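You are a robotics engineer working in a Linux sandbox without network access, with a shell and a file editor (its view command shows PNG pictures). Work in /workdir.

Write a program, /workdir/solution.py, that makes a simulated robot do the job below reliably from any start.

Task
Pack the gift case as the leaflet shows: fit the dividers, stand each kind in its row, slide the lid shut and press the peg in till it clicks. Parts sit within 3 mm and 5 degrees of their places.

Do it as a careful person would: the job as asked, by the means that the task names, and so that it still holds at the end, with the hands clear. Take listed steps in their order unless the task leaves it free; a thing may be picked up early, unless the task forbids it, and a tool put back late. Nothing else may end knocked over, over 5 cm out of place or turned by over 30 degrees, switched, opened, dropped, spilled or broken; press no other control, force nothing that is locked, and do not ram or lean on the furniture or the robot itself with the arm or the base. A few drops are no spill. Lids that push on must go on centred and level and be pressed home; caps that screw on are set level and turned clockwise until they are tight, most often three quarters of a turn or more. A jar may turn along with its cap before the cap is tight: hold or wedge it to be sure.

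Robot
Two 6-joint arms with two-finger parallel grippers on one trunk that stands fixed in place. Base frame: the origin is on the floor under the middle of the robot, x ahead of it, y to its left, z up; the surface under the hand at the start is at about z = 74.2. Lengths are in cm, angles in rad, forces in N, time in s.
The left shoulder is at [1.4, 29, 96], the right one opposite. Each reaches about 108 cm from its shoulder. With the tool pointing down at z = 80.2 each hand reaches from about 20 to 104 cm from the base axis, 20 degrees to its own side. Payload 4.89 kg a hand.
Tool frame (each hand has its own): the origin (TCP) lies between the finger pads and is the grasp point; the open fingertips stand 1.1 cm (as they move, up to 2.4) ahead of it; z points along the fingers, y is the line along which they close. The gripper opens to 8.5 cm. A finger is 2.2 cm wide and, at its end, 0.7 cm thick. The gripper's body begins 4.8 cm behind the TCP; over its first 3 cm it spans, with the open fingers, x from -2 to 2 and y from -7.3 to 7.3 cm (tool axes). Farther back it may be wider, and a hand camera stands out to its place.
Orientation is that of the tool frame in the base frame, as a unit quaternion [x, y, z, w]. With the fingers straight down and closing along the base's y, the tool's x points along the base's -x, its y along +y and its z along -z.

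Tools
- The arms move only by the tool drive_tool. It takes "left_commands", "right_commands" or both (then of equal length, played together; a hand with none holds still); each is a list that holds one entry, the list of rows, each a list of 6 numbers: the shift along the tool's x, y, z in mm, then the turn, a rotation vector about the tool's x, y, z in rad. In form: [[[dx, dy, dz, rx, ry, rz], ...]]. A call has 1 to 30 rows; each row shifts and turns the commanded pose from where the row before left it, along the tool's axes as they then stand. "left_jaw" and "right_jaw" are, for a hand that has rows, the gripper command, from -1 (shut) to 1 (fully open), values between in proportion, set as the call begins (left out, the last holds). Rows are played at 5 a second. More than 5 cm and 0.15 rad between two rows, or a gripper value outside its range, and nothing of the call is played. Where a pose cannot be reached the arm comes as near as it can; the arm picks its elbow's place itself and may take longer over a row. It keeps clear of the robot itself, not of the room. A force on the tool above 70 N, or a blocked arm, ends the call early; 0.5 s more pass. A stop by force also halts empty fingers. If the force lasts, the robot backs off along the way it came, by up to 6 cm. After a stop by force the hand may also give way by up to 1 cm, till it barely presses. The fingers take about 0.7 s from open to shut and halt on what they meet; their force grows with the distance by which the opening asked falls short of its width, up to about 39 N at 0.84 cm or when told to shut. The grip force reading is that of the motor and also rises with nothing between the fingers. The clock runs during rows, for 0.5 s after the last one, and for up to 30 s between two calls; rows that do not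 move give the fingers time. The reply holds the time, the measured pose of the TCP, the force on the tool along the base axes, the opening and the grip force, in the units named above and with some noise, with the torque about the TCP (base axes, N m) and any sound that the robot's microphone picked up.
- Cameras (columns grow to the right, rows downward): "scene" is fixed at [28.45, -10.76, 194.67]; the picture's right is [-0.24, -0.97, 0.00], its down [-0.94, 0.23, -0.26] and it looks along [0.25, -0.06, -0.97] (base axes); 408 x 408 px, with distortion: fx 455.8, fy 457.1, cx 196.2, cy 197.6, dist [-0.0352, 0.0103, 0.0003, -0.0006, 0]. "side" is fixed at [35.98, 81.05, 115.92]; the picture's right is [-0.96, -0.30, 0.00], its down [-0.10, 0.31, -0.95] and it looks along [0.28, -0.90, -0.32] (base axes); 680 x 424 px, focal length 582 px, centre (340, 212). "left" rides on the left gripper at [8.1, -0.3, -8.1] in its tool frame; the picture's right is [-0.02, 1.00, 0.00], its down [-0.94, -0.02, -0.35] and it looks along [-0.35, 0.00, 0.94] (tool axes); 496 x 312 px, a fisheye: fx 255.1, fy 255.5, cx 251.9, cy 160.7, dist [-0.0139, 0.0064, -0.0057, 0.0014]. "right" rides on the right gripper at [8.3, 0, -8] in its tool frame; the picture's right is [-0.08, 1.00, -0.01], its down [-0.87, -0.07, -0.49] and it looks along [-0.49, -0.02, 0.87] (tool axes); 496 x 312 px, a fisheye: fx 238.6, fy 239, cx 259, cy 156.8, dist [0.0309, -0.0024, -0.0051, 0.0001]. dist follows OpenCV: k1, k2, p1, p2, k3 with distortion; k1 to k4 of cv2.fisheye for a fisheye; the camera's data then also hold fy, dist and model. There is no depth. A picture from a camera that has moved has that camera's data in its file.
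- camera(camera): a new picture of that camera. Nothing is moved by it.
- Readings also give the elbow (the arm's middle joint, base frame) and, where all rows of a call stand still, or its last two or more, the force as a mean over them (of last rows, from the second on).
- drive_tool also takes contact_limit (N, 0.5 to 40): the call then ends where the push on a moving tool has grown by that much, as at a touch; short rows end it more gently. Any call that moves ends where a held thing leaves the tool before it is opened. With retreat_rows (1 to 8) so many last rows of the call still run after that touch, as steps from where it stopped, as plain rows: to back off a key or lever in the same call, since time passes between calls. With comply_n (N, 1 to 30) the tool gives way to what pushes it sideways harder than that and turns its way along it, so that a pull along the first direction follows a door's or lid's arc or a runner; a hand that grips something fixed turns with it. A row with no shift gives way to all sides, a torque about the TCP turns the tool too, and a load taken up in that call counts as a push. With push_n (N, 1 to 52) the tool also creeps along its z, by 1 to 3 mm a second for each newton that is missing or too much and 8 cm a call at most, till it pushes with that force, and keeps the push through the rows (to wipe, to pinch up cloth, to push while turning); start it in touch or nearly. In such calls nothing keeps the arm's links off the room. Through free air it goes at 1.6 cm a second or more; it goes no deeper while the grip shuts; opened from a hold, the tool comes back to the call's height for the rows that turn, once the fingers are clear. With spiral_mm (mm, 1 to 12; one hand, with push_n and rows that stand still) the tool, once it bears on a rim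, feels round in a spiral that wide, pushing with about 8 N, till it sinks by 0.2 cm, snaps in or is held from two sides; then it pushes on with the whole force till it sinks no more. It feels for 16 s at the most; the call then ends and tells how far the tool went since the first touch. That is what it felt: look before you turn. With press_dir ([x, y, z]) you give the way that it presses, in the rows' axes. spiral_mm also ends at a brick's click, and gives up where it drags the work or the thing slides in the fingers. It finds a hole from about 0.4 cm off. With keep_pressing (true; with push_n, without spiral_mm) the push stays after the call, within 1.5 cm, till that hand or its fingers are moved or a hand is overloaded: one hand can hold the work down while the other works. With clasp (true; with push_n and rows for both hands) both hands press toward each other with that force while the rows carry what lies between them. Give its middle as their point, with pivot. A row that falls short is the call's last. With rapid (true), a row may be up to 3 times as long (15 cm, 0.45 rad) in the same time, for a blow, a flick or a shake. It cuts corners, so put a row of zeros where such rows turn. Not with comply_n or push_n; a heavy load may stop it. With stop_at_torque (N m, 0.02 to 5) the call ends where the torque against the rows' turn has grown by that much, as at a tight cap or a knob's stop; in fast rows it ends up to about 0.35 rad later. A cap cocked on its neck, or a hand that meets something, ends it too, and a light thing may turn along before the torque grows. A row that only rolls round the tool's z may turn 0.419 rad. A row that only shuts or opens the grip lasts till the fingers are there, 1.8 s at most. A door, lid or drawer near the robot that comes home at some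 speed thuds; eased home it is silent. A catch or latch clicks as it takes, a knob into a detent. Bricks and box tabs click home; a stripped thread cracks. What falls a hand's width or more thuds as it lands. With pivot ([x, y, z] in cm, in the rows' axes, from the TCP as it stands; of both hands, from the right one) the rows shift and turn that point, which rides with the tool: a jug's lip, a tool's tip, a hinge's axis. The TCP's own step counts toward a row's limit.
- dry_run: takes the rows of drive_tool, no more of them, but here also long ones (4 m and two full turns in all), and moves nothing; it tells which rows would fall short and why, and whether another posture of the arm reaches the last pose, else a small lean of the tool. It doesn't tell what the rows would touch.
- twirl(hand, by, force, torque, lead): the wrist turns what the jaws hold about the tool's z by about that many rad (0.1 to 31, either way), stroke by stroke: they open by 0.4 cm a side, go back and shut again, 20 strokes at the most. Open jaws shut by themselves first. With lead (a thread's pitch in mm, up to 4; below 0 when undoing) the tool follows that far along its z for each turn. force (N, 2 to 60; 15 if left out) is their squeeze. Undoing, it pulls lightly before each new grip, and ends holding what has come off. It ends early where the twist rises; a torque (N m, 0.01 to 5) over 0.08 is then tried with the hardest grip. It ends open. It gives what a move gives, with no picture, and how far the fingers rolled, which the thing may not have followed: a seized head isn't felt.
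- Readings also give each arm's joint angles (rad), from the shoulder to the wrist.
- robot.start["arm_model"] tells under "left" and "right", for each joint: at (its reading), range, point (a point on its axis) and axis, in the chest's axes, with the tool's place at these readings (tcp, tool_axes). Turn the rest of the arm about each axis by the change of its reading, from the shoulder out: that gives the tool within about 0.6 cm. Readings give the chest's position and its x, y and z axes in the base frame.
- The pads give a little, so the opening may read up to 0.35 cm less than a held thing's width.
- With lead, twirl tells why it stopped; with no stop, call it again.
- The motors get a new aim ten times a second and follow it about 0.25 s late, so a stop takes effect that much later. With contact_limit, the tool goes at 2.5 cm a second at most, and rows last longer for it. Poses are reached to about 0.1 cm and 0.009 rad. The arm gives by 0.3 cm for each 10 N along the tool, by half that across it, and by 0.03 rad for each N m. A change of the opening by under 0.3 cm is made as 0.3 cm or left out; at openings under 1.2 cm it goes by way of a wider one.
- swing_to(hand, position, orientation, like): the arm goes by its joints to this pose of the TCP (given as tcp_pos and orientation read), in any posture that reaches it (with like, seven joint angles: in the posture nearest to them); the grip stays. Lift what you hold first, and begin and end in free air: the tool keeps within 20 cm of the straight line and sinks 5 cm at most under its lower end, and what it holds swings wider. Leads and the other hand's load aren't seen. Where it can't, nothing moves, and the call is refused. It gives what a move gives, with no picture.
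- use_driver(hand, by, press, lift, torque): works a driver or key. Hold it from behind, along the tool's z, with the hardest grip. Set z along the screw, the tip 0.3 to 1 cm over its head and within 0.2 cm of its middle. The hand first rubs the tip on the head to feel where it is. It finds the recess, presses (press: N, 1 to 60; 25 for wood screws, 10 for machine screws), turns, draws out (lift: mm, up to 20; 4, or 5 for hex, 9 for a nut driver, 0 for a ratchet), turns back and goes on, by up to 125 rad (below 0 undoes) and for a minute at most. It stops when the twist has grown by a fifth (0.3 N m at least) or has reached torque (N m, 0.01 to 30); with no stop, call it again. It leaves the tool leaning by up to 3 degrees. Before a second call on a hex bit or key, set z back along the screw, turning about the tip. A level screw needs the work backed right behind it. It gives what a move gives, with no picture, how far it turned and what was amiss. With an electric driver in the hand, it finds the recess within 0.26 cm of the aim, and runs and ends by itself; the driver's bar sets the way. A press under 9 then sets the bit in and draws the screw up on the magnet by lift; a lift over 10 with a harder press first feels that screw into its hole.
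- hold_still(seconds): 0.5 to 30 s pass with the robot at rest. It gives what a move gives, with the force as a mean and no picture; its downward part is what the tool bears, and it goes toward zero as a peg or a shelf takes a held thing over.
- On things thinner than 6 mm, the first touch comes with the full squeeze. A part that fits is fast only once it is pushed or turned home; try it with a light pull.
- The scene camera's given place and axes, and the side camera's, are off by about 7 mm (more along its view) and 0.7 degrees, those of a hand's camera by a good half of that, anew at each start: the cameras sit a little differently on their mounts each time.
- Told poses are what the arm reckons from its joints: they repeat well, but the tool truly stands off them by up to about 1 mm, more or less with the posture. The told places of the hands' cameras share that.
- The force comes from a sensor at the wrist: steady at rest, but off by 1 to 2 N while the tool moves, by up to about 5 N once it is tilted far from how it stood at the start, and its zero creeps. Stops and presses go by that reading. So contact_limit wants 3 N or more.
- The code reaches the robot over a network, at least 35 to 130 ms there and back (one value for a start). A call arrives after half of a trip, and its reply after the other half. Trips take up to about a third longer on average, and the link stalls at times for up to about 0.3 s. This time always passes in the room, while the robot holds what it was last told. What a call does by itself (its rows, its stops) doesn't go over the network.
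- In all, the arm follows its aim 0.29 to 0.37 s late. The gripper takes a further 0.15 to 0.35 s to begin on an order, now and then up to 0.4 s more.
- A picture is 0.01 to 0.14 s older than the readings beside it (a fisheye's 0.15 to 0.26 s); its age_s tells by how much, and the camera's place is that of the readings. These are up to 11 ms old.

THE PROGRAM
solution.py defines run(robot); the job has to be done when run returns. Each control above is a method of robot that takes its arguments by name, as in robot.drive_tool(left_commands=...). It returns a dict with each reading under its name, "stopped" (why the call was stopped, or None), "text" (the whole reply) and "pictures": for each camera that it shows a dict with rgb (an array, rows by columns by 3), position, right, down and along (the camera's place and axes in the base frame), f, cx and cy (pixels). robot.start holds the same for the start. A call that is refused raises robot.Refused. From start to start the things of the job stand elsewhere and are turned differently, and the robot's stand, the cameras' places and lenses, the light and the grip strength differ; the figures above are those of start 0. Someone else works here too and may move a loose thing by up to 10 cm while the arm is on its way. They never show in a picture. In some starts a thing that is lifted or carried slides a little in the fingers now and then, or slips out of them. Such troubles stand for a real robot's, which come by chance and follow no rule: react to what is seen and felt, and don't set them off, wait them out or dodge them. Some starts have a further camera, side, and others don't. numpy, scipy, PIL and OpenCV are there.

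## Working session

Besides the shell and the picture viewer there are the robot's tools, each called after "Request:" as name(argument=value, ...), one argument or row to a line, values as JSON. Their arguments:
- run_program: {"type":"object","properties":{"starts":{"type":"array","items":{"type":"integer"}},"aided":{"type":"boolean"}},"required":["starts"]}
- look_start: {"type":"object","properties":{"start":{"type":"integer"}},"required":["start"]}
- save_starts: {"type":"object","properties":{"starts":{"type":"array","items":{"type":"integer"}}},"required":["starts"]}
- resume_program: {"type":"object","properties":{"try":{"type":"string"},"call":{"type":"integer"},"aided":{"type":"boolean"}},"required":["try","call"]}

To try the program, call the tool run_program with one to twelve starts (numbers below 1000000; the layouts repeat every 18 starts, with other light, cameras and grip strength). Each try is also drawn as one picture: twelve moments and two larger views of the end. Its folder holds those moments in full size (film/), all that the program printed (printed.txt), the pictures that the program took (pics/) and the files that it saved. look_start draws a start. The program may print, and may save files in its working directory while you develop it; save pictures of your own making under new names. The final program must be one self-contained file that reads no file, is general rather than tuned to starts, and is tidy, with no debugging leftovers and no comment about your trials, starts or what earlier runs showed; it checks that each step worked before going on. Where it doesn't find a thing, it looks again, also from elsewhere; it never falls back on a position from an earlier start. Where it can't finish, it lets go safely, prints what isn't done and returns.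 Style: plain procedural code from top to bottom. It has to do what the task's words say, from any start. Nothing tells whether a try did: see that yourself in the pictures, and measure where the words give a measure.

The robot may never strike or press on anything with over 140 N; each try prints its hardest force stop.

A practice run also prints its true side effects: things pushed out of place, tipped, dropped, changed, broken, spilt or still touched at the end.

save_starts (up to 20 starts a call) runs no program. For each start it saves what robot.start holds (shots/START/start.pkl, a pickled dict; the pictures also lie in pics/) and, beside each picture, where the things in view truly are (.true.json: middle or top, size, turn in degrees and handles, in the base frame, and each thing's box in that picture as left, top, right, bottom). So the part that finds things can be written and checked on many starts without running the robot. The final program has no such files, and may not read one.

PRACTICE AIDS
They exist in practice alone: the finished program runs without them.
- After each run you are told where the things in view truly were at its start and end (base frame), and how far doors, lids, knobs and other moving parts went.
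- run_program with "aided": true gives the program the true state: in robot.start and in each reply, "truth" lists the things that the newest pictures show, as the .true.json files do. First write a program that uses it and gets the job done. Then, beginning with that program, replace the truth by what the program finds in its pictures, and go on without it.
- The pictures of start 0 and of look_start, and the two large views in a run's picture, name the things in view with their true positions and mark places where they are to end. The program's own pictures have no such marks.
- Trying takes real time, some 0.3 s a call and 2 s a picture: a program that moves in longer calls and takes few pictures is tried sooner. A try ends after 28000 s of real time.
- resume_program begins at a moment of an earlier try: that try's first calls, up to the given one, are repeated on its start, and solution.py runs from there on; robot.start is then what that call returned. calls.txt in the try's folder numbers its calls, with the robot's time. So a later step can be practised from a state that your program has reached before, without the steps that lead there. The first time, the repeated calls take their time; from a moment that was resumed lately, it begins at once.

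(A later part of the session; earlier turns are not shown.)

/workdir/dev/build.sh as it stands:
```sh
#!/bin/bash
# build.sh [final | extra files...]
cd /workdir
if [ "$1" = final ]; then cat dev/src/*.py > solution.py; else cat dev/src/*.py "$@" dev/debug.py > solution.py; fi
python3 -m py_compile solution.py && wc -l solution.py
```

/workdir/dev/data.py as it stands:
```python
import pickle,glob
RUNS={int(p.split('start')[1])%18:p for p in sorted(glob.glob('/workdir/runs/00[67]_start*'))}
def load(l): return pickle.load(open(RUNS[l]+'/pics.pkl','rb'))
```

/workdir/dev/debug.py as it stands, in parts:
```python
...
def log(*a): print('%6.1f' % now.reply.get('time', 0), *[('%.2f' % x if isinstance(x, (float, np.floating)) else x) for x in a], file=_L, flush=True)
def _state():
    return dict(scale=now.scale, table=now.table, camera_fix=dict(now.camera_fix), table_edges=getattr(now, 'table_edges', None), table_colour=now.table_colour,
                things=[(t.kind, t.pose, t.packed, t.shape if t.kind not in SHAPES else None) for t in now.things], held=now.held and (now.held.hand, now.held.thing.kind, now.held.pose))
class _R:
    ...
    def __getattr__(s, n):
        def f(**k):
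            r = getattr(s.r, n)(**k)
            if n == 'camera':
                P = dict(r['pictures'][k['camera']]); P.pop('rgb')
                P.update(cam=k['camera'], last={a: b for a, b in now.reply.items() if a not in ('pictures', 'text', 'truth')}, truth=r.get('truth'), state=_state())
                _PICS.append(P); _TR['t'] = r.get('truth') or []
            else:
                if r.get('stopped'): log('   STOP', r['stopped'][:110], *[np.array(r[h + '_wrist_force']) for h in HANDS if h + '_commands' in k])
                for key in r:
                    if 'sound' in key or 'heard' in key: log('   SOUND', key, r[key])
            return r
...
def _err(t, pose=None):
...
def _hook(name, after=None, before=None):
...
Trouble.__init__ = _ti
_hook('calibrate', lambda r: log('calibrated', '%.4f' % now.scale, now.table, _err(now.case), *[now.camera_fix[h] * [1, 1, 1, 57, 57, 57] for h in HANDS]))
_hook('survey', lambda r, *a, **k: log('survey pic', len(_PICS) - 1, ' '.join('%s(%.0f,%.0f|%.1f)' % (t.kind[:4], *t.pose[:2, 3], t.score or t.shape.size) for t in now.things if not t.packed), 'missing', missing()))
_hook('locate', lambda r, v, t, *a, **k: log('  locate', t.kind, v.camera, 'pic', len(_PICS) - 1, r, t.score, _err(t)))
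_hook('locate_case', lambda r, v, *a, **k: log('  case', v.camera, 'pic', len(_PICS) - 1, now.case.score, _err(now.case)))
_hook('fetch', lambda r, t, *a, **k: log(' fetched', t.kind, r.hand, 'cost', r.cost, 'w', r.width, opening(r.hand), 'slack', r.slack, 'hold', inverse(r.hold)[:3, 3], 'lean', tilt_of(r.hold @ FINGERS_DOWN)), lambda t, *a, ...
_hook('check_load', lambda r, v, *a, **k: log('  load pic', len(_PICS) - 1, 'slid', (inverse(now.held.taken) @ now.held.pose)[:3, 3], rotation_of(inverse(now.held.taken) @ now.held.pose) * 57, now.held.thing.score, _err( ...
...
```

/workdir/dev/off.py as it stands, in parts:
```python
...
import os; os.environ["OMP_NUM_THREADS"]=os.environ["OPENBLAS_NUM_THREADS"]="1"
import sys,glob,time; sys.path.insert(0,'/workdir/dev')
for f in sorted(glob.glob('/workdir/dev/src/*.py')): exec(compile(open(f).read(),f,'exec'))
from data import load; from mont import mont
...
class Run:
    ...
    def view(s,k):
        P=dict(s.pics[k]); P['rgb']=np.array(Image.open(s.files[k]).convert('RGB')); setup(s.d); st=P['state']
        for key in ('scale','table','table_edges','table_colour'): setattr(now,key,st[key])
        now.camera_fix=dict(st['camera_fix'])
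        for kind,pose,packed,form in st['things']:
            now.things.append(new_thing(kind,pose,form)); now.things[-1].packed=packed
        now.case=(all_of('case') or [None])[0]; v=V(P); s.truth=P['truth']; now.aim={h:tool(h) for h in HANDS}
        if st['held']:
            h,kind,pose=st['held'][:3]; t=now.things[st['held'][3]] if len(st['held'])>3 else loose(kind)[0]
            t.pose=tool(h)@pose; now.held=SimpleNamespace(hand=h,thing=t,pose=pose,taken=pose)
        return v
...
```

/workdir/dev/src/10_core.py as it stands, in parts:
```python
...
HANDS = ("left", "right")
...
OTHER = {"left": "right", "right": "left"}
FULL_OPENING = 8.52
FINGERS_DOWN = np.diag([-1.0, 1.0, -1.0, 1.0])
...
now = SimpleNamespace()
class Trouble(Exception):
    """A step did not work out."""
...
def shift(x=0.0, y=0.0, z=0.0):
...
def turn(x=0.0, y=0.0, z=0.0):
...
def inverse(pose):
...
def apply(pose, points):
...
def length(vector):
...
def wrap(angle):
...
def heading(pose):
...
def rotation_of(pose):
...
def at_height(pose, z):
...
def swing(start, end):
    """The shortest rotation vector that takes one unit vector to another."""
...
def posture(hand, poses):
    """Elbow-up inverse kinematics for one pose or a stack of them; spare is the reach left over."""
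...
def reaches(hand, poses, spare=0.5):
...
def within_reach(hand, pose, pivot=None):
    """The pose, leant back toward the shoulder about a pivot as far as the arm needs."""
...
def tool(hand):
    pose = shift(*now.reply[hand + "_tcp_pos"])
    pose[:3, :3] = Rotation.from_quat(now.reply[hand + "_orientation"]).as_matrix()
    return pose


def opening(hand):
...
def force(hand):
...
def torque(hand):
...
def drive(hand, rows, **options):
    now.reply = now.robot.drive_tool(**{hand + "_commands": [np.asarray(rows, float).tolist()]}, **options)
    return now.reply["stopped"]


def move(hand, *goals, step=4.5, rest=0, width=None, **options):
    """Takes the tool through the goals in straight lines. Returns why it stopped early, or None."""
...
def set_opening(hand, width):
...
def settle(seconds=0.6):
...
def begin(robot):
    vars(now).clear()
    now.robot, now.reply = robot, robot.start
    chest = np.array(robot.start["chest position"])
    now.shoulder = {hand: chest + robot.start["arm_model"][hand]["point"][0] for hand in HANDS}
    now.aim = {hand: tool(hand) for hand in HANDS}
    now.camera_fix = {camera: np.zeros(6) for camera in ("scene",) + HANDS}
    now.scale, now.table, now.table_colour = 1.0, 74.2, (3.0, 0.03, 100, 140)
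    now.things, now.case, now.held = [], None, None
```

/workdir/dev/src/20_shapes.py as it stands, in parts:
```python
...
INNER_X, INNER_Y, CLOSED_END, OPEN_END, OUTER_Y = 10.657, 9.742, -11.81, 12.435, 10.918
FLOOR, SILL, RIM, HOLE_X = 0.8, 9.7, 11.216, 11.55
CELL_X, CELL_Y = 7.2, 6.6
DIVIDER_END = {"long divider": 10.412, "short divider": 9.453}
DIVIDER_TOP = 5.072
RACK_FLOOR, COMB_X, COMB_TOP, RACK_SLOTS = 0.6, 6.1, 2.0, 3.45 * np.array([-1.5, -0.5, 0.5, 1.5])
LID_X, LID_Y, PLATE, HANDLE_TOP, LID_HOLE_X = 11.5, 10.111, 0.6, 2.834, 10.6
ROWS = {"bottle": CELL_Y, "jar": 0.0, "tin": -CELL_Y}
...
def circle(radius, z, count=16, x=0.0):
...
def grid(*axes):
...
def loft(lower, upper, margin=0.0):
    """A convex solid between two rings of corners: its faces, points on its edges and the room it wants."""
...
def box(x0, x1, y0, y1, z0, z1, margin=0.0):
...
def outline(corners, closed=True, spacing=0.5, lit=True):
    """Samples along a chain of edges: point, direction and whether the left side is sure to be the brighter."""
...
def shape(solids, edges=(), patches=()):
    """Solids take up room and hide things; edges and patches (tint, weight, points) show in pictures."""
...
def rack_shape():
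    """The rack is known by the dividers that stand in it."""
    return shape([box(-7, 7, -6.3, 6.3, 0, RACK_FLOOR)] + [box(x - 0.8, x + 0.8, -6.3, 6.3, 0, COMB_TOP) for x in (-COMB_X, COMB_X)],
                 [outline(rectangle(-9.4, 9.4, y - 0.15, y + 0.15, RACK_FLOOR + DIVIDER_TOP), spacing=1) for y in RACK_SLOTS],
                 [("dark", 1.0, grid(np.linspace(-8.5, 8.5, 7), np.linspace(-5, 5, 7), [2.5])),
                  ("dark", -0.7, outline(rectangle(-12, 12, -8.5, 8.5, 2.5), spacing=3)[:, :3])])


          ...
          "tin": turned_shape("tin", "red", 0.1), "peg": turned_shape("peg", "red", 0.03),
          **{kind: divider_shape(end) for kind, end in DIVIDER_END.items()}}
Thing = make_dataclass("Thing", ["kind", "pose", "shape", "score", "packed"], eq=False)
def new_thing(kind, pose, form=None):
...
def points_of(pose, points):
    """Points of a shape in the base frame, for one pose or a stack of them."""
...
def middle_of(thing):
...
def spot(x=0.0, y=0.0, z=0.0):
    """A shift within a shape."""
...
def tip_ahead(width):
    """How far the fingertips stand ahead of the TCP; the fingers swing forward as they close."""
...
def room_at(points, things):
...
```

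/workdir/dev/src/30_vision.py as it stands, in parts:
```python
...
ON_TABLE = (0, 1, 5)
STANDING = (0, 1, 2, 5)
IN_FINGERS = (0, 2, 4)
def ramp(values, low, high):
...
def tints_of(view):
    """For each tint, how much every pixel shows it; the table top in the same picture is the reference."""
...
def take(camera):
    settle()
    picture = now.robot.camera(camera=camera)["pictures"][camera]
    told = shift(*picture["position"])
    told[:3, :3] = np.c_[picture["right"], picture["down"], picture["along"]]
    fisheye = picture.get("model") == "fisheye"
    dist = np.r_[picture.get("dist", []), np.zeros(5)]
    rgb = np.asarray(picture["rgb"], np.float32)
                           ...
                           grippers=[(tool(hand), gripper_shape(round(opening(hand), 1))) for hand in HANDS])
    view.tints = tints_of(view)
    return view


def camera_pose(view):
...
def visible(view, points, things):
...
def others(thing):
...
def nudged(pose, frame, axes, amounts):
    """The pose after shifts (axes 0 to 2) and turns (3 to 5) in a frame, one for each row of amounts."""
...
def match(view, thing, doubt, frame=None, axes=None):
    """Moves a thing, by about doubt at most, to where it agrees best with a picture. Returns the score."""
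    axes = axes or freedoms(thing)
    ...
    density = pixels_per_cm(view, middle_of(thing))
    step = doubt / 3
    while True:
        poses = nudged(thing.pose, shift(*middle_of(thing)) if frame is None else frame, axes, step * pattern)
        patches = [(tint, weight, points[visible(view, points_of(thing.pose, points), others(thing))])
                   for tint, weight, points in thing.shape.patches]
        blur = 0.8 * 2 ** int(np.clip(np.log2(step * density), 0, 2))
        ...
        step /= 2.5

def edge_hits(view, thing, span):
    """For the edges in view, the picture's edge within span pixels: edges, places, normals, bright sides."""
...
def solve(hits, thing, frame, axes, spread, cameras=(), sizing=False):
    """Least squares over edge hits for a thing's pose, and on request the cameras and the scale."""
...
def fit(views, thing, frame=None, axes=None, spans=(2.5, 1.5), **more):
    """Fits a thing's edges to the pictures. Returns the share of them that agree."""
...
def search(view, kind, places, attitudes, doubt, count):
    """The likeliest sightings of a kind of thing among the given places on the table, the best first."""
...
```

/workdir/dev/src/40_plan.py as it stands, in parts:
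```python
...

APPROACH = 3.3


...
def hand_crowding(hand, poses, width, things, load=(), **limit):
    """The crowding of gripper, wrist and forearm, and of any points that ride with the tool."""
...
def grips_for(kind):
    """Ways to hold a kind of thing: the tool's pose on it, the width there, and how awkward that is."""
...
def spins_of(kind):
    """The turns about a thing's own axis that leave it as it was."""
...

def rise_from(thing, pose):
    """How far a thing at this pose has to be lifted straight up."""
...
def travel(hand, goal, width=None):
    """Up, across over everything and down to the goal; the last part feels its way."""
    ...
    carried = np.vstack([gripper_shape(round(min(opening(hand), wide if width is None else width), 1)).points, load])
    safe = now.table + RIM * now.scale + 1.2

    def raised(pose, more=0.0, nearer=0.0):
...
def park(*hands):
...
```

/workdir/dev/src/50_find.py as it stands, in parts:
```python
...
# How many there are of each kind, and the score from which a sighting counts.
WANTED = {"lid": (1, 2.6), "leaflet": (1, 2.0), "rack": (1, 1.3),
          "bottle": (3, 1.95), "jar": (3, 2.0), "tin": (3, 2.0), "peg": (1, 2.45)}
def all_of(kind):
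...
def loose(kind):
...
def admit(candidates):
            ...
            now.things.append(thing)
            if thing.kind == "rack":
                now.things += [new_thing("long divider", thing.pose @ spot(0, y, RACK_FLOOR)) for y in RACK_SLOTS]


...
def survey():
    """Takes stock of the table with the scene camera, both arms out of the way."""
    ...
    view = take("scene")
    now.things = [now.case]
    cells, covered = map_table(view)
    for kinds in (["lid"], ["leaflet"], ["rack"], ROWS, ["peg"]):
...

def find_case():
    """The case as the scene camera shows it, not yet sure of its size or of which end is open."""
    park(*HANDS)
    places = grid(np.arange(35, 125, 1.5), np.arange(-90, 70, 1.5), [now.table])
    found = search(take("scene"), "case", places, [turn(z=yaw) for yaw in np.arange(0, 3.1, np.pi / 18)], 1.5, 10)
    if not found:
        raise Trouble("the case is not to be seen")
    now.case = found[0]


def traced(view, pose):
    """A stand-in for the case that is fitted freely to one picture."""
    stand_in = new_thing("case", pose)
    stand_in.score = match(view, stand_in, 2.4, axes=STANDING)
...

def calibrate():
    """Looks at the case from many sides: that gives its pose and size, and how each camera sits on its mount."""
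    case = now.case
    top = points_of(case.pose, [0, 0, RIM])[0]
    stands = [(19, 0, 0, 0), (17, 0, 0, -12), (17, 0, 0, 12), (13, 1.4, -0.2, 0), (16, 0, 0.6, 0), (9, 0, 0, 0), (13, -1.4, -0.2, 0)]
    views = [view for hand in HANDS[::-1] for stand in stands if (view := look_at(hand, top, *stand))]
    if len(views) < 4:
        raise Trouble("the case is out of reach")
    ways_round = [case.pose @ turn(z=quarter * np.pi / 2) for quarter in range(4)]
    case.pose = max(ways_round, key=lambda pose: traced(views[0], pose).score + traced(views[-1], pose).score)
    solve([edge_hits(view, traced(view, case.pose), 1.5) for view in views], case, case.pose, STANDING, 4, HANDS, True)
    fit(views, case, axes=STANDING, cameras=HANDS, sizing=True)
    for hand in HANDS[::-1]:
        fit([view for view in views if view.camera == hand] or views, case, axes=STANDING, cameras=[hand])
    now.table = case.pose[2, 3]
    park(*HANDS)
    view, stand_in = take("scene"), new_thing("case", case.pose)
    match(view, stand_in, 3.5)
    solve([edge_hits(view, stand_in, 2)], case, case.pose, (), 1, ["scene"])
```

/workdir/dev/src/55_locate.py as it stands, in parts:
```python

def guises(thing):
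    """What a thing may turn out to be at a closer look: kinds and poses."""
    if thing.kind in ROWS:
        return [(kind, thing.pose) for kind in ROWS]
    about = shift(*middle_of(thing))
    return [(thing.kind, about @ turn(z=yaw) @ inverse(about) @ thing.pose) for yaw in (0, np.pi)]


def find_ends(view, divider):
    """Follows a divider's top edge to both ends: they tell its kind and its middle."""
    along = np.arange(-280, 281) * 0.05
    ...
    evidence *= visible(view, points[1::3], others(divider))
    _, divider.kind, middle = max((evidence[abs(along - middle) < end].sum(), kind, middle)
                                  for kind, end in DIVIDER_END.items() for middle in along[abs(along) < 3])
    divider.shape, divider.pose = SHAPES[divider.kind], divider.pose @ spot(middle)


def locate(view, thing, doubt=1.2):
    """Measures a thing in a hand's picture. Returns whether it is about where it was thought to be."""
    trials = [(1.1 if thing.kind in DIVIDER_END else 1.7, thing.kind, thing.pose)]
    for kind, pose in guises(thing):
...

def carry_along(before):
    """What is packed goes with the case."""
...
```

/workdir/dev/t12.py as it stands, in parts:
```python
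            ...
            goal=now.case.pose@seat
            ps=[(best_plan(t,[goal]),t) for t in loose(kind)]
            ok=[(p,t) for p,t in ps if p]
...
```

View /workdir/v/a.png

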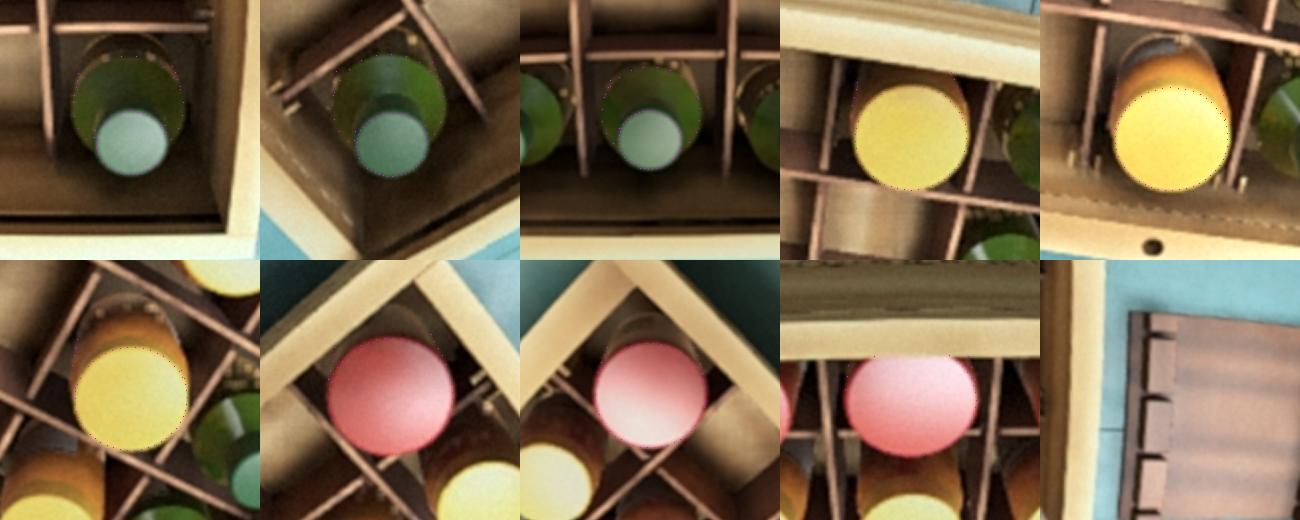

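```bash
cd /workdir && cat > dev/ed.py <<'E'
def rep(f,a,b):
    p='/workdir/dev/'+(f if f.endswith('.py') else [x for x in __import__('glob').glob('src/%s*'%f,root_dir='/workdir/dev')][0]); s=open(p).read()
    assert s.count(a)==1,(f,s.count(a),a); open(p,'w').write(s.replace(a,b))
def fun(name,new):
    import glob,re
    for p in glob.glob('/workdir/dev/src/*.py'):
        s=open(p).read(); m=re.search(r'^def %s\(.*?(?=\n\n\n|\n*\Z)'%name,s,re.S|re.M)
        if m:
            s=s[:m.start()]+new.strip('\n')+s[m.end():]
            open(p,'w').write(re.sub(r'\n{4,}','\n\n\n',s).rstrip('\n')+'\n'); return
    raise KeyError(name)
E
cat > /tmp/e.py <<'E'
import sys; sys.path.insert(0,'/workdir/dev')
from ed import *
rep('10','''    pose = shift(*now.reply[hand + "_tcp_pos"])''','''    pose = shift(*now.reply[hand + "_tcp_pos"] - now.bias[hand])''')
rep('10','''    now.aim = {hand: tool(hand) for hand in HANDS}
    now.camera_fix = {camera: np.zeros(6) for camera in ("scene",) + HANDS}
''','''    now.camera_fix = {camera: np.zeros(6) for camera in ("scene",) + HANDS}
    now.bias = {camera: np.zeros(3) for camera in now.camera_fix}
    now.aim = {hand: tool(hand) for hand in HANDS}
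''')
rep('10','''    return now.reply["stopped"]''','''    now.clicks += "click" in now.reply["text"].lower()
    return now.reply["stopped"]''')
rep('10','''    now.things, now.case, now.held = [], None, None''','''    now.things, now.case, now.held, now.rack_home, now.clicks = [], None, None, None, 0''')
rep('20','''box(-7, 7, -6.3, 6.3, 0, RACK_FLOOR)''','''box(-10, 10, -6.5, 6.5, 0, RACK_FLOOR)''')
rep('20','''          **{kind: divider''','''          "hole": shape([loft(circle(0.47, -0.1), circle(0.47, 0))], [outline(circle(0.47, 0, 32)[::-1])]),
          **{kind: divider''')
rep('30','''    told = shift(*picture["position"])''','''    told = shift(*picture["position"] - now.bias[camera])''')
rep('30','''    view.tints = tints_of(view)
''','''    view.tints = tints_of(view)
    if now.held:
        now.held.thing.pose = tool(now.held.hand) @ now.held.pose
''')
rep('30','''    step = doubt / 3
''','''    # Colours tell little against the wood of the case or between the fingers.
    tinted = not (thing.packed or now.held and now.held.thing is thing)
    step = doubt / 3
''')
rep('30','''for tint, weight, points in thing.shape.patches]''','''for tint, weight, points in thing.shape.patches if tinted]''')
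fun('efforts','''
def efforts(hand, way, holds, widths, slack, things):
    """What it costs to follow a thing along a way with each hold (grips by spins), the jaws open by slack."""
    tools = way[:, None, None] @ holds
    arm = posture(hand, tools)
    spare, roll = arm.spare.min(0), abs(arm.roll).max(0)
    turning = abs(arm.yaw[0] - posture(hand, now.aim[hand]).yaw)
    cost = 1.5 / (1 + abs(spare)) + 0.05 * roll ** 2 + 0.12 * turning + 2 * ramp(roll, 2.6, 3.0)
    cost[(spare < 0.4) | (abs(tools[0, ..., 2, 1]) > 0.05) | (tools[0, ..., 2, 2] > -0.45)] = np.inf
    for stage in tools[way[:, 2, 3] < way[0, 2, 3] + 1]:
        for width in np.unique(widths):
            chosen = np.isfinite(cost) & (widths == width)[:, None]
            wide = min(width + slack, FULL_OPENING)
            if chosen.any():
                cost[chosen] += hand_crowding(hand, stage[chosen] @ shift(z=tip_ahead(width) - tip_ahead(wide)), wide, things)
    return cost
''')
fun('rise_from','''
def in_case(pose):
    x, y, _ = apply(inverse(now.case.pose), pose[:3, 3]) / now.scale
    return abs(x) < INNER_X and abs(y) < INNER_Y


def way_out(thing, pose):
    """The poses that a thing passes as it leaves this one, or, read backward, as it gets there."""
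    if thing.kind in ("case", "rack"):
        motion = np.r_[(thing.pose - pose)[:2, 3], wrap(heading(thing.pose) - heading(pose))]
        count = 2 + int(length(motion * [0.5, 0.5, 8]))
        return nudged(pose, shift(*pose[:3, 3]), ON_TABLE, np.linspace(0 * motion, motion, count))
    if not in_case(pose) or thing.kind == "peg":
        return np.array([pose, shift(z=APPROACH) @ pose])
    if thing.kind == "lid":
        return np.array([pose, pose @ spot(LID_TRAVEL / 2), pose @ spot(LID_TRAVEL), pose @ spot(LID_TRAVEL, 0, 3)])
    return np.array([pose, at_height(pose, now.table + RIM * now.scale + 2)])
''')
fun('best_plan','''
def best_plan(thing, goal, start=None, hands=HANDS):
    """The easiest way for one hand to take a thing to a goal in one grip, or None."""
    start = thing.pose if start is None else start
    grips, widths, awkward = grips_for(thing.kind)
    holds = spins_of(thing.kind) @ grips[:, None]
    around, slacks, plans = others(thing), (2.4, 1.4, 0.7, 0.4), []
    riding = riders(thing)
    for hand in hands:
        picks = np.array([efforts(hand, way_out(thing, start), holds, widths, slack, around) + 0.8 / slack for slack in slacks])
        if np.isfinite(picks).any():
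            places = efforts(hand, way_out(thing, goal), holds, widths, 0.4, [other for other in around if other not in riding])
            costs = awkward + picks.min((0, 2)) + places.min(1)
            grip = np.argmin(costs)
            slack, spin = np.unravel_index(np.argmin(picks[:, grip]), picks[:, grip].shape)
            plans.append(SimpleNamespace(cost=costs[grip], hand=hand, width=widths[grip],
                                         wide=min(widths[grip] + slacks[slack], FULL_OPENING),
                                         hold=holds[grip, spin], final_hold=holds[grip, np.argmin(places[grip])]))
    return min((plan for plan in plans if np.isfinite(plan.cost)), key=lambda plan: plan.cost, default=None)


def riders(thing):
    """The things that go along when this one is moved."""
    if thing.kind == "rack":
        return [other for other in now.things if other.kind in DIVIDER_END and not other.packed]
    return [other for other in now.things if other.packed and thing is now.case]


def note_moved(thing, pose):
    for other in riders(thing):
        other.pose = pose @ inverse(thing.pose) @ other.pose
    thing.pose = pose
''')
rep('40','APPROACH = 3.3','APPROACH = 3.3\nLID_TRAVEL = 23.6')
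rep('40','''    safe = now.table + RIM * now.scale + 1.2
''','''    safe = now.table + RIM * now.scale + (3.5 if held else 2.2)
''')
fun('look_at','''
def look_at(hand, point, distance, yaw=None, lean=0.0, aside=0.0):
    """A picture of a point from an empty hand that stands a distance off it, or None if it can't stand there.

    The yaw counts from the direction in which the arm reaches out; left out, it stays about as it is.
    """
    out = point - now.shoulder[hand]
    bearing = np.arctan2(out[1], out[0])
    if yaw is None:
        yaw = np.clip(wrap(heading(now.aim[hand] @ FINGERS_DOWN) - bearing), -2.2, 2.2)
    pose = shift(*point) @ turn(z=bearing) @ turn(y=-lean) @ turn(z=yaw) @ FINGERS_DOWN
    pose = within_reach(hand, pose @ shift(2, aside, -distance), point)
    if not reaches(hand, pose) or np.isinf(hand_crowding(hand, pose[None], FULL_OPENING, now.things, least=1.0)):
        return None
    park(OTHER[hand])
    travel(hand, pose, FULL_OPENING)
    return take(hand)


def free_hands(point):
    """The hands that hold nothing, the one that is nearer to a point first."""
    return sorted((hand for hand in HANDS if not (now.held and now.held.hand == hand)),
                  key=lambda hand: length(now.aim[hand][:3, 3] - point))
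''')
fun('find_case','''
def find_case():
    """The case as the scene camera shows it, not yet sure of its size or of which end is open."""
    park(*HANDS)
    view, places = take("scene"), grid(np.arange(35, 125, 1.5), np.arange(-90, 70, 1.5), [now.table])
    attitudes, found = [turn(z=yaw) for yaw in np.arange(0, 3.1, np.pi / 18)], []
    for now.scale in (0.94, 1.0, 1.06):
        found += [(thing, now.scale) for thing in search(view, "case", places, attitudes, 2.1, 8)]
    if not found:
        raise Trouble("the case is not to be seen")
    now.case, now.scale = max(found, key=lambda pair: pair[0].score)
    now.things = [now.case]
''')
fun('traced','''
def traced(view, pose, doubt=2.4):
    """A stand-in for the case that is fitted freely to one picture."""
    stand_in = new_thing("case", pose)
    match(view, stand_in, doubt, axes=STANDING)
    stand_in.score = match(view, stand_in, 2.4, axes=STANDING) + fit([view], stand_in, axes=range(6), spans=(4, 2.5, 1.5))
    return stand_in


def upright(pose):
    return shift(*pose[:3, 3]) @ turn(z=heading(pose))
''')
fun('calibrate','''
def calibrate():
    """Looks at the case from many sides: that gives its pose and size, and how each camera sits on its mount."""
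    case = now.case
    top = points_of(case.pose, [0, 0, RIM])[0]
    stands = [(19, 0, 0, 0), (17, 0, 0, -12), (17, 0, 0, 12), (13, 1.4, -0.2, 0), (16, 0, 0.6, 0), (9, 0, 0, 0), (13, -1.4, -0.2, 0)]
    views = [view for hand in HANDS for stand in stands if (view := look_at(hand, top, *stand))]
    if len(views) < 4:
        raise Trouble("the case is out of reach")
    ways_round = [[traced(view, case.pose @ turn(z=quarter * np.pi / 2), 4.5) for view in views[::len(views) // 3 + 1]]
                  for quarter in range(4)]
    likeliest = max(ways_round, key=lambda stand_ins: sum(stand_in.score for stand_in in stand_ins))
    case.pose = upright(max(likeliest, key=lambda stand_in: stand_in.score).pose)
    solve([edge_hits(view, traced(view, case.pose), 1.5) for view in views], case, case.pose, STANDING, 4, HANDS, True)
    case.score = fit(views, case, axes=STANDING, spans=(4, 2.5, 1.5), cameras=HANDS, sizing=True)
    if case.score < 0.55:
        raise Trouble("the pictures of the case don't agree")
    # Each arm reckons its place a little differently: that bias is taken out of its readings.
    for hand in HANDS:
        own, stand_in = [view for view in views if view.camera == hand], new_thing("case", case.pose)
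        if len(own) > 3:
            fit(own, stand_in, axes=STANDING, cameras=[hand])
            now.bias[hand] = now.bias[hand] + (stand_in.pose - case.pose)[:3, 3]
            now.aim[hand] = tool(hand)
    now.table = case.pose[2, 3]
    park(*HANDS)
    view, stand_in = take("scene"), new_thing("case", case.pose)
    match(view, stand_in, 3.5)
    solve([edge_hits(view, stand_in, 2)], case, case.pose, (), 1, ["scene"])
''')
rep('50','''    now.things = [now.case]
    cells, covered''','''    now.things = [thing for thing in now.things
                  if thing.packed or thing.kind in ("case", "rack", *DIVIDER_END) or now.held and now.held.thing is thing]
    cells, covered''')
rep('50','''            if thing.kind == "rack":
                now.things += [new_thing("long divider", thing.pose @ spot(0, y, RACK_FLOOR)) for y in RACK_SLOTS]
''','''            if thing.kind == "rack":
                now.things += [new_thing("long divider", thing.pose @ spot(0, y, RACK_FLOOR)) for y in RACK_SLOTS]
''')
rep('50','"rack": (1, 1.3)','"rack": (1, 0.8)')
fun('guises','''
def guises(thing):
    """What a thing may turn out to be at a closer look: kinds and poses."""
    if thing.packed or thing.kind in DIVIDER_END:
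        return [(thing.kind, thing.pose)]
    if thing.kind in ROWS:
        return [(kind, thing.pose) for kind in ROWS]
    about = shift(*middle_of(thing))
    return [(thing.kind, about @ turn(z=yaw) @ inverse(about) @ thing.pose) for yaw in (0, np.pi)]
''')
rep('55','(1.1 if thing.kind in DIVIDER_END else 1.7,','(1.0 if thing.packed else 1.2 if thing.kind in DIVIDER_END else 1.7,')
fun('carry_along','')
fun('locate_case','''
def locate_case(view, doubt):
    """Measures the case in a hand's picture. Returns whether it was found there."""
    stand_in = new_thing("case", now.case.pose)
    match(view, stand_in, doubt)
    now.case.score = fit([view], stand_in)
    if now.case.score > 0.5:
        note_moved(now.case, stand_in.pose)
    return now.case.score > 0.5


def look_into_case():
    """Measures the case from above; if it has gone, the scene camera finds it first. Returns the hand's picture."""
    for attempt in range(3):
        top = points_of(now.case.pose, [0, 0, RIM])[0]
        view = next((view for hand in free_hands(top) if (view := look_at(hand, top, 15 + 2 * attempt, (None, 0, 0.8)[attempt]))), None)
        if view and (locate_case(view, 0.3) or locate_case(view, 2.4)):
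            return view
        park(*HANDS)
        things, now.things = now.things, []
        places = now.case.pose[:3, 3] + grid(np.arange(-15, 15), np.arange(-15, 15), [0])
        attitudes = [turn(z=heading(now.case.pose) + yaw) for yaw in np.linspace(-0.7, 0.7, 11)]
        found = search(take("scene"), "case", places, attitudes, 1.5, 6)
        now.things = things
        if found:
            note_moved(now.case, found[0].pose)
    raise Trouble("the case can't be measured")


def look_at_dividers():
    """Finds the dividers that stand in the rack, with the hand's camera across them so that it sees their ends."""
    for rack in all_of("rack"):
        top = points_of(rack.pose, [0, 0, RACK_FLOOR + DIVIDER_TOP])[0]
        hand = min(HANDS, key=lambda hand: length(top - now.shoulder[hand]))
        out = top - now.shoulder[hand]
        view = look_at(hand, top, 11, wrap(2 * (heading(rack.pose) - np.arctan2(out[1], out[0])) + np.pi) / 2)
        if view is None:
            raise Trouble("the rack is out of reach")
        now.things = [thing for thing in now.things if thing not in riders(rack)]
        found = [new_thing("short divider", rack.pose @ spot(0, y, RACK_FLOOR)) for y in np.linspace(-8.6, 8.6, 11)]
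        for divider in found:
            divider.score = locate(view, divider) and divider.score + find_ends(view, divider)
        for divider in sorted(found, key=lambda divider: -divider.score):
            if divider.score > 1.9 and len(all_of(divider.kind)) < 2 and room_at(middle_of(divider), riders(rack)) > 2:
                now.things.append(divider)
        if sum(len(all_of(kind)) for kind in DIVIDER_END) == 4:
            offsets = np.array([inverse(rack.pose) @ divider.pose for divider in riders(rack)])
            x, y = offsets[:, :2, 3].T / now.scale
            aside = y - RACK_SLOTS[abs(y[:, None] - RACK_SLOTS).argmin(1)]
            rack.pose = rack.pose @ spot(x.mean(), aside.mean()) @ turn(z=np.mean([heading(offset) for offset in offsets]))
            return
        now.things = [thing for thing in others(rack) if thing not in riders(rack)]
    raise Trouble("the dividers are not where they were")
''')
rep('55','''    _, divider.kind, middle = max(''','''    total, divider.kind, middle = max(''')
rep('55','''                                  for kind, end in DIVIDER_END.items() for middle''','''                                      for kind, end in DIVIDER_END.items() for middle''')
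rep('55','''divider.pose @ spot(middle)
''','''divider.pose @ spot(middle)
    return total / (0.375 * (abs(along) < DIVIDER_END[divider.kind]).sum())
''')
rep('55','''they tell its kind and its middle."""''','''they tell its kind and its middle. Returns how clear the edge is."""''')
E
python3 /tmp/e.py
cat > dev/src/60_steps.py <<'E'


# ---------------------------------------------------------------- taking and putting

def plan_for(thing, goal, hands=HANDS):
    plan = best_plan(thing, goal, hands=hands)
    if plan is None:
        raise Trouble("no hand can take the %s to its place" % thing.kind)
    return plan


def look_closely(hand, thing):
    """Measures a thing and the goods next to it from where the hand stands."""
    view, kind = take(hand), thing.kind
    for other in others(thing):
        middle = middle_of(other)
        if other.kind in ROWS and length(middle - middle_of(thing)) < 14 and visible(view, middle[None], others(other)):
            locate(view, other)
    if not locate(view, thing) or thing.kind != kind:
        raise Trouble("the %s is not where it was" % kind)


def close_on(thing, plan):
    """Goes down over a thing from just above it and shuts the fingers on it."""
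    hand, grasp = plan.hand, thing.pose @ plan.hold
    if move(hand, at_height(grasp, now.aim[hand][2, 3]), contact_limit=6) or move(hand, grasp, step=0.35, contact_limit=5):
        raise Trouble("the fingers ran into something at the %s" % thing.kind)
    if abs(set_opening(hand, 0) - plan.width) > min(0.4, 0.6 * plan.width):
        set_opening(hand, plan.wide)
        raise Trouble("the fingers missed the %s" % thing.kind)


def fetch(thing, goal):
    """Picks a thing up in such a way that the hand can take it to the goal."""
    plan = plan_for(thing, goal)
    hand = plan.hand
    park(OTHER[hand])
    travel(hand, within_reach(hand, at_height(thing.pose @ plan.hold, now.table + 16)), FULL_OPENING)
    look_closely(hand, thing)
    plan = plan_for(thing, goal, [hand])
    expected = thing.pose
    travel(hand, shift(z=APPROACH) @ thing.pose @ plan.hold, plan.wide)
    look_closely(hand, thing)
    if length(rotation_of(inverse(expected) @ thing.pose)) > 0.3:
        raise Trouble("the %s has turned" % thing.kind)
    close_on(thing, plan)
    off = inverse(tool(hand)) @ thing.pose @ plan.hold
    pose = shift(off[0, 3], 0, off[2, 3]) @ turn(y=rotation_of(off)[1]) @ inverse(plan.hold)
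    now.held = SimpleNamespace(hand=hand, thing=thing, plan=plan, pose=pose, taken=pose, width=opening(hand))
    thing.packed = False
    move(hand, way_out(thing, thing.pose)[-1] @ plan.hold, step=1.2)


def check_grip():
    held = now.held
    if opening(held.hand) < held.width - min(0.5, 0.5 * held.width):
        now.held = None
        now.things.remove(held.thing)
        raise Trouble("the %s has slipped out of the fingers" % held.thing.kind)


def check_load(view):
    """Finds out how the held thing sits in the fingers."""
    check_grip()
    thing, frame = now.held.thing, tool(now.held.hand)
    thing.score = match(view, thing, 1.2, frame, IN_FINGERS) + fit([view], thing, frame, IN_FINGERS)
    if thing.score > 0.9:
        now.held.pose = inverse(frame) @ thing.pose


def holding_at(pose):
    """The tool pose that has the held thing at this pose."""
    plan = now.held.plan
    return pose @ plan.final_hold @ inverse(plan.hold) @ inverse(now.held.pose)


def lower(hand, goal):
    """Goes down to the goal and a little past it, till the hand feels a touch. Returns how far above the goal it ends."""
    if not move(hand, shift(z=1.0) @ goal, step=0.35, contact_limit=7):
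        move(hand, shift(z=-0.4) @ goal, step=0.12, contact_limit=4)
    return tool(hand)[2, 3] - goal[2, 3]


def let_go(pose):
    held, now.held = now.held, None
    held.thing.pose, held.thing.packed = pose, in_case(pose)
    set_opening(held.hand, held.width + 0.5)
    move(held.hand, within_reach(held.hand, shift(z=6) @ now.aim[held.hand]), step=0.8)


def set_down(place):
    """Puts the held thing on the table."""
    hand = now.held.hand
    travel(hand, shift(z=APPROACH) @ holding_at(place))
    check_grip()
    if lower(hand, holding_at(place)) > 2.5:
        raise Trouble("the place for the %s is taken" % now.held.thing.kind)
    let_go(place)


def bring_to(seat):
    """Carries the held thing to where its way to a seat begins, and makes sure that the case is still there."""
    hand, thing = now.held.hand, now.held.thing
    for _ in range(2):
        park(OTHER[hand])
        travel(hand, holding_at(way_out(thing, now.case.pose @ seat)[-1]))
        view = take(hand)
        check_grip()
        stand_in = new_thing("case", now.case.pose)
        stand_in.score = fit([view], stand_in, axes=STANDING)
        log('  case check', stand_in.score, (stand_in.pose - now.case.pose)[:3, 3], _err(thing))
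        if thing.kind == "lid" or stand_in.score > 0.4 and length((stand_in.pose - now.case.pose)[:2, 3]) < 0.3:
            break
        look_into_case()
    else:
        park(OTHER[hand])
        travel(hand, holding_at(way_out(thing, now.case.pose @ seat)[-1]))
        view = take(hand)
    return view


def put_in(seat):
    """Stands the held divider or container on its seat in the case."""
    held = now.held
    bring_to(seat)
    pose = now.case.pose @ seat
    # A thing that has swung in the fingers catches on the way down: the hand tries to undo such a swing.
    for swung in (0, 0.05, -0.05, 0.1, -0.1):
        held.pose = turn(y=swung) @ held.taken
        move(held.hand, at_height(holding_at(pose), now.aim[held.hand][2, 3]), step=0.5, contact_limit=7)
        if lower(held.hand, holding_at(pose)) < 2.0:
            check_grip()
            return let_go(pose)
        move(held.hand, shift(z=1.5) @ now.aim[held.hand], step=0.5)
        check_grip()
    held.pose = held.taken
    raise Trouble("the %s does not go down" % held.thing.kind)


def slide_lid(seat):
    hand = now.held.hand
    check_load(bring_to(seat))
    pose = now.case.pose @ seat
    move(hand, holding_at(pose @ spot(LID_TRAVEL, 0, 0.15)), step=0.5, contact_limit=5)
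    settle()
    for x, z in [(22.5, .15), (21.5, .12), (20.5, .05), (18, 0), (14, 0), (10, 0), (6, 0), (3, 0), (1, 0), (0, 0), (-0.3, 0)]:
        stopped = move(hand, holding_at(pose @ spot(x, 0, z)), step=0.15 if x > 20 or x < 1 else 0.4, contact_limit=10)
        view = take(hand)
        log('   slide', x, force(hand), torque(hand), _err(now.held.thing), _err(now.case), now.clicks)
        if stopped:
            break
    let_go(pose)


def insert_peg(seat):
    hand = now.held.hand
    view = bring_to(seat)
    check_load(view)
    hole = new_thing("hole", now.case.pose @ spot(HOLE_X, 0, 10.32))
    hole.score = match(view, hole, 0.4, axes=(0, 1)) + fit([view], hole, axes=(0, 1))
    log('   hole', hole.score, (inverse(now.case.pose) @ hole.pose)[:3, 3] / now.scale)
    pose = now.case.pose @ seat
    move(hand, shift(z=1.6) @ holding_at(pose), step=0.5, contact_limit=5)
    take(hand)
    move(hand, holding_at(pose), step=0.1, contact_limit=6)
    take(hand)
    log('   peg', tool(hand)[2, 3] - holding_at(pose)[2, 3], force(hand), _err(now.held.thing))
    let_go(pose)
    top = now.case.pose @ spot(HOLE_X, 0, 8.32 + 3.633)
    press = min((top @ turn(z=yaw) @ FINGERS_DOWN @ shift(z=-tip_ahead(0)) for yaw in np.arange(4) * np.pi / 2), key=lambda p: abs(posture(hand, p).roll))
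    travel(hand, shift(z=2.5) @ press, 0)
    move(hand, press, step=0.1, contact_limit=4)
    for _ in range(16):
        move(hand, shift(z=-0.2) @ now.aim[hand], step=0.1, rest=3)
        log('   press', tool(hand)[2, 3] - press[2, 3], force(hand), now.clicks, now.reply["text"][-100:] if now.clicks else '')
        if now.clicks or force(hand)[2] > 45:
            break
    move(hand, shift(z=4) @ press)
E
cat > dev/src/70_job.py <<'E'


# ---------------------------------------------------------------- the job

def seats(kind):
    if kind == "long divider":
        return [spot(0, y, FLOOR) for y in (-CELL_Y / 2, CELL_Y / 2)]
    if kind == "short divider":
        return [spot(x, 0, FLOOR) @ turn(z=np.pi / 2) for x in (-CELL_X / 2, CELL_X / 2)]
    if kind in ROWS:
        return [spot(x, ROWS[kind], FLOOR) for x in (-CELL_X, CELL_X, 0)]
    return [spot(HOLE_X - LID_HOLE_X, 0, 9.79) if kind == "lid" else spot(HOLE_X, 0, 9.3)]
E
cat > dev/x2.py <<'E'
def pack(kind, seat):
    if kind in DIVIDER_END:
        look_at_dividers()
    goal = now.case.pose @ seat
    plans = [(plan.cost, thing) for thing in loose(kind) if (plan := best_plan(thing, goal))]
    thing = min(plans, key=lambda pair: pair[0])[1]
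    fetch(thing, goal)
    {"lid": slide_lid, "peg": insert_peg}.get(kind, put_in)(seat)
    view = look_into_case()
    locate(view, thing)
    log('  PLACED', thing.kind, (inverse(now.case.pose @ seat) @ thing.pose)[:3, 3])
def run(robot):
    begin(robot)
    find_case(); survey(); calibrate(); survey()
    for kind in [*DIVIDER_END, *ROWS, "lid", "peg"]:
        for seat in seats(kind):
            pack(kind, seat)
    park(*HANDS); take('scene')
E
cat > /tmp/e.py <<'E'
import sys; sys.path.insert(0,'/workdir/dev')
from ed import *
rep('debug.py',"held=now.held and (now.held.hand, now.held.thing.kind, now.held.pose))","held=now.held and now.held.thing in now.things and (now.held.hand, now.held.thing.kind, now.held.pose, now.things.index(now.held.thing)), bias=dict(now.bias))")
rep('debug.py',"_hook('fetch', lambda r, t, *a, **k: log(' fetched', t.kind, r.hand, 'cost', r.cost, 'w', r.width, opening(r.hand), 'slack', r.slack,","_hook('fetch', lambda r, t, *a, **k: (r := now.held.plan) and log(' fetched', t.kind, r.hand, 'cost', r.cost, 'w', r.width, opening(r.hand), 'slack', r.wide - r.width,")
rep('debug.py',"_hook('locate', lambda r, v, t, *a, **k: log(","_hook('look_at_dividers', lambda r: log('  dividers pic', len(_PICS) - 1, *['%s %.2f %s' % (t.kind[0], t.score, _err(t)[:30]) for t in riders(all_of('rack')[0])]))\n_hook('locate', lambda r, v, t, *a, **k: t in now.things and log(")
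rep('debug.py',"'%.4f' % now.scale, now.table,","'%.4f' % now.scale, now.table, now.case.score, now.bias['left'], now.bias['right'],")
rep('debug.py',"if r.get('stopped'): log('   STOP', r['stopped'][:110],","if r.get('stopped') and 'as much as was asked' not in r['stopped']: log('   STOP', r['stopped'][:200],")
rep('off.py',"        now.camera_fix=dict(st['camera_fix'])\n","        now.camera_fix=dict(st['camera_fix']); now.bias=st.get('bias',now.bias)\n")
E
python3 /tmp/e.py; dev/build.sh dev/x2.py
```

```text
1395 solution.py
```

Request:
run_program(
  starts=[0,4,8],
  aided=true,
)

```text
start 0: the program ran to its end; ended at 328 s after 187 calls; force stops 0; side effects: none; picture: runs/010_start0/film.png
truly, at the start (base frame, cm): pine gift case middle [68.7, -19.2, 80.1], turned -174.0 degrees; long divider middle [72.9, 13.4, 77.5], turned 59.0 degrees; short divider middle [79.1, 9.7, 77.5], turned 59.0 degrees; long divider middle [76.0, 11.6, 77.5], turned 59.0 degrees; short divider middle [82.2, 7.8, 77.5], turned 59.0 degrees; small oil bottle middle [56.7, -40.6, 78.7], turned -120.0 degrees; small oil bottle middle [54.6, 10.3, 78.7], turned -176.0 degrees; small oil bottle middle [49.4, -60.1, 78.7], turned -92.0 degrees; small honey jar middle [47.7, -25.6, 78.4], turned 116.0 degrees; small honey jar middle [62.3, -1.0, 78.4], turned -65.0 degrees; small honey jar middle [49.3, 2.5, 78.4], turned -4.0 degrees; round paprika tin middle [62.3, 11.6, 78.4], turned -122.0 degrees; round paprika tin middle [48.4, -8.0, 78.4], turned 81.0 degrees; round paprika tin middle [56.5, 24.1, 78.4], turned -169.0 degrees; sliding lid middle [73.6, -56.2, 75.7], turned 161.0 degrees; red locking peg middle [64.1, -38.5, 75.2], turned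 -110.0 degrees
truly, at the end (base frame, cm): pine gift case middle [68.7, -19.2, 80.1], turned -174.0 degrees; long divider middle [68.6, -15.7, 77.7], turned 6.0 degrees; short divider middle [72.7, -18.7, 77.7], turned 96.0 degrees; long divider middle [69.3, -22.5, 77.7], turned 6.0 degrees; short divider middle [82.1, 7.8, 77.5], turned 59.0 degrees; small oil bottle middle [56.7, -40.6, 78.7], turned -120.0 degrees; small oil bottle middle [54.6, 10.3, 78.7], turned -176.0 degrees; small oil bottle middle [49.4, -60.1, 78.7], turned -92.0 degrees; small honey jar middle [47.7, -25.6, 78.4], turned 116.0 degrees; small honey jar middle [62.3, -1.0, 78.4], turned -65.0 degrees; small honey jar middle [49.3, 2.5, 78.4], turned -4.0 degrees; round paprika tin middle [62.3, 11.6, 78.4], turned -122.0 degrees; round paprika tin middle [48.4, -8.0, 78.4], turned 81.0 degrees; round paprika tin middle [56.5, 24.1, 78.4], turned -169.0 degrees; sliding lid middle [73.6, -56.2, 75.7], turned 161.0 degrees; red locking peg middle [64.1, -38.5, 75.2], turned -110.0 degrees
Traceback (most recent call last):
  File "solution.py", line 1392, in run
    try: _run(_R(robot))
         ~~~~^^^^^^^^^^^
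  File "solution.py", line 1336, in run
    pack(kind, seat)
    ~~~~^^^^^^^^^^^^
  File "solution.py", line 1322, in pack
    look_at_dividers()
    ~~~~~~~~~~~~~~~~^^
  File "solution.py", line 1375, in g
    r = f(*a, **k)
  File "solution.py", line 1129, in look_at_dividers
    raise Trouble("the dividers are not where they were")
<run_path>.Trouble: the dividers are not where they were

start 4: the program ran to its end; ended at 339 s after 204 calls; force stops 0; side effects: yd case cross2 is still touched; picture: runs/010_start4/film.png
truly, at the start (base frame, cm): pine gift case middle [73.3, 9.8, 79.5], turned -86.0 degrees; long divider middle [74.5, 38.7, 77.2], turned 133.0 degrees; short divider middle [79.2, 43.1, 77.2], turned 133.0 degrees; long divider middle [76.9, 40.9, 77.2], turned 133.0 degrees; short divider middle [81.6, 45.3, 77.2], turned 133.0 degrees; small oil bottle middle [55.3, 2.7, 78.2], turned 83.0 degrees; small oil bottle middle [50.7, 24.3, 78.2], turned -67.0 degrees; small oil bottle middle [66.8, -13.8, 78.2], turned 171.0 degrees; small honey jar middle [49.5, 40.6, 78.0], turned 161.0 degrees; small honey jar middle [58.4, -20.6, 78.0], turned -5.0 degrees; small honey jar middle [87.5, 12.3, 78.0], turned 115.0 degrees; round paprika tin middle [53.9, 33.6, 78.0], turned 12.0 degrees; round paprika tin middle [89.5, 2.3, 78.0], turned 79.0 degrees; round paprika tin middle [55.2, -4.3, 78.0], turned 119.0 degrees; sliding lid middle [89.2, -22.9, 75.6], turned -73.0 degrees; red locking peg middle [70.6, -35.2, 75.1], turned -166.0 degrees
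truly, at the end (base frame, cm): pine gift case middle [73.3, 9.8, 79.5], turned -86.0 degrees; long divider middle [70.2, 9.9, 77.4], turned 94.0 degrees; short divider middle [73.1, 13.4, 77.4], turned -176.0 degrees; long divider middle [76.4, 10.3, 77.4], turned 94.0 degrees; short divider middle [74.4, 6.8, 84.2], turned -177.0 degrees; small oil bottle middle [55.3, 2.7, 78.2], turned 83.0 degrees; small oil bottle middle [50.7, 24.3, 78.2], turned -67.0 degrees; small oil bottle middle [66.8, -13.8, 78.2], turned 171.0 degrees; small honey jar middle [49.5, 40.6, 78.0], turned 161.0 degrees; small honey jar middle [58.4, -20.6, 78.0], turned -5.0 degrees; round paprika tin middle [53.9, 33.6, 78.0], turned 12.0 degrees; round paprika tin middle [89.5, 2.3, 78.0], turned 79.0 degrees; round paprika tin middle [55.2, -4.3, 78.0], turned 119.0 degrees; sliding lid middle [89.2, -22.9, 75.6], turned -73.0 degrees; red locking peg middle [70.6, -35.2, 75.1], turned -166.0 degrees; peg block middle [69.3, -24.2, 75.3], turned -52.0 degrees
Traceback (most recent call last):
  File "solution.py", line 1392, in run
    try: _run(_R(robot))
         ~~~~^^^^^^^^^^^
  File "solution.py", line 1336, in run
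    pack(kind, seat)
    ~~~~^^^^^^^^^^^^
  File "solution.py", line 1327, in pack
    {"lid": slide_lid, "peg": insert_peg}.get(kind, put_in)(seat)
    ~~~~~~~~~~~~~~~~~~~~~~~~~~~~~~~~~~~~~~~~~~~~~~~~~~~~~~~^^^^^^
  File "solution.py", line 1266, in put_in
    raise Trouble("the %s does not go down" % held.thing.kind)
<run_path>.Trouble: the short divider does not go down

start 8: the program ran to its end; ended at 247 s after 148 calls; force stops 0; side effects: none; picture: runs/010_start8/film.png
truly, at the start (base frame, cm): pine gift case middle [67.1, 0.6, 78.8], turned -99.0 degrees; long divider middle [72.5, 28.5, 76.5], turned 82.0 degrees; short divider middle [78.8, 27.6, 76.5], turned 82.0 degrees; long divider middle [75.7, 28.0, 76.5], turned 82.0 degrees; short divider middle [82.0, 27.1, 76.5], turned 82.0 degrees; small oil bottle middle [51.0, 27.3, 77.6], turned 9.0 degrees; small oil bottle middle [50.8, 3.6, 77.6], turned -24.0 degrees; small oil bottle middle [57.5, 41.2, 77.6], turned -11.0 degrees; small honey jar middle [48.3, -20.2, 77.3], turned -140.0 degrees; small honey jar middle [58.9, 18.4, 77.3], turned 104.0 degrees; small honey jar middle [59.4, 30.8, 77.3], turned 155.0 degrees; round paprika tin middle [42.8, -36.2, 77.3], turned -147.0 degrees; round paprika tin middle [85.9, 5.7, 77.3], turned 4.0 degrees; round paprika tin middle [46.3, -27.5, 77.3], turned -175.0 degrees; sliding lid middle [75.0, -41.2, 74.9], turned -63.0 degrees; red locking peg middle [53.2, -31.2, 74.5], turned -9.0 degrees
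truly, at the end (base frame, cm): pine gift case middle [67.1, 0.6, 78.8], turned -99.0 degrees; long divider middle [64.2, 1.5, 76.7], turned 81.0 degrees; short divider middle [78.8, 27.6, 76.5], turned 82.0 degrees; long divider middle [70.2, 0.6, 76.7], turned 81.0 degrees; short divider middle [82.0, 27.1, 76.5], turned 82.0 degrees; small oil bottle middle [51.0, 27.3, 77.6], turned 9.0 degrees; small oil bottle middle [50.8, 3.6, 77.6], turned -24.0 degrees; small oil bottle middle [57.5, 41.2, 77.6], turned -11.0 degrees; small honey jar middle [48.3, -20.2, 77.3], turned -140.0 degrees; small honey jar middle [58.9, 18.4, 77.3], turned 104.0 degrees; small honey jar middle [59.4, 30.8, 77.3], turned 155.0 degrees; round paprika tin middle [42.8, -36.2, 77.3], turned -147.0 degrees; round paprika tin middle [85.9, 5.7, 77.3], turned 4.0 degrees; round paprika tin middle [46.3, -27.5, 77.3], turned -175.0 degrees; sliding lid middle [75.0, -41.2, 74.9], turned -63.0 degrees; red locking peg middle [53.2, -31.2, 74.5], turned -9.0 degrees
 recent call last):
  File "solution.py", line 1392, in run
    try: _run(_R(robot))
         ~~~~^^^^^^^^^^^
  File "solution.py", line 1336, in run
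    pack(kind, seat)
    ~~~~^^^^^^^^^^^^
  File "solution.py", line 1326, in pack
    fetch(thing, goal)
    ~~~~~^^^^^^^^^^^^^
  File "solution.py", line 1375, in g
    r = f(*a, **k)
  File "solution.py", line 1172, in fetch
    look_closely(hand, thing)
    ~~~~~~~~~~~~^^^^^^^^^^^^^
  File "solution.py", line 1149, in look_closely
    raise Trouble("the %s is not where it was" % kind)
<run_path>.Trouble: the short divider is not where it was
```

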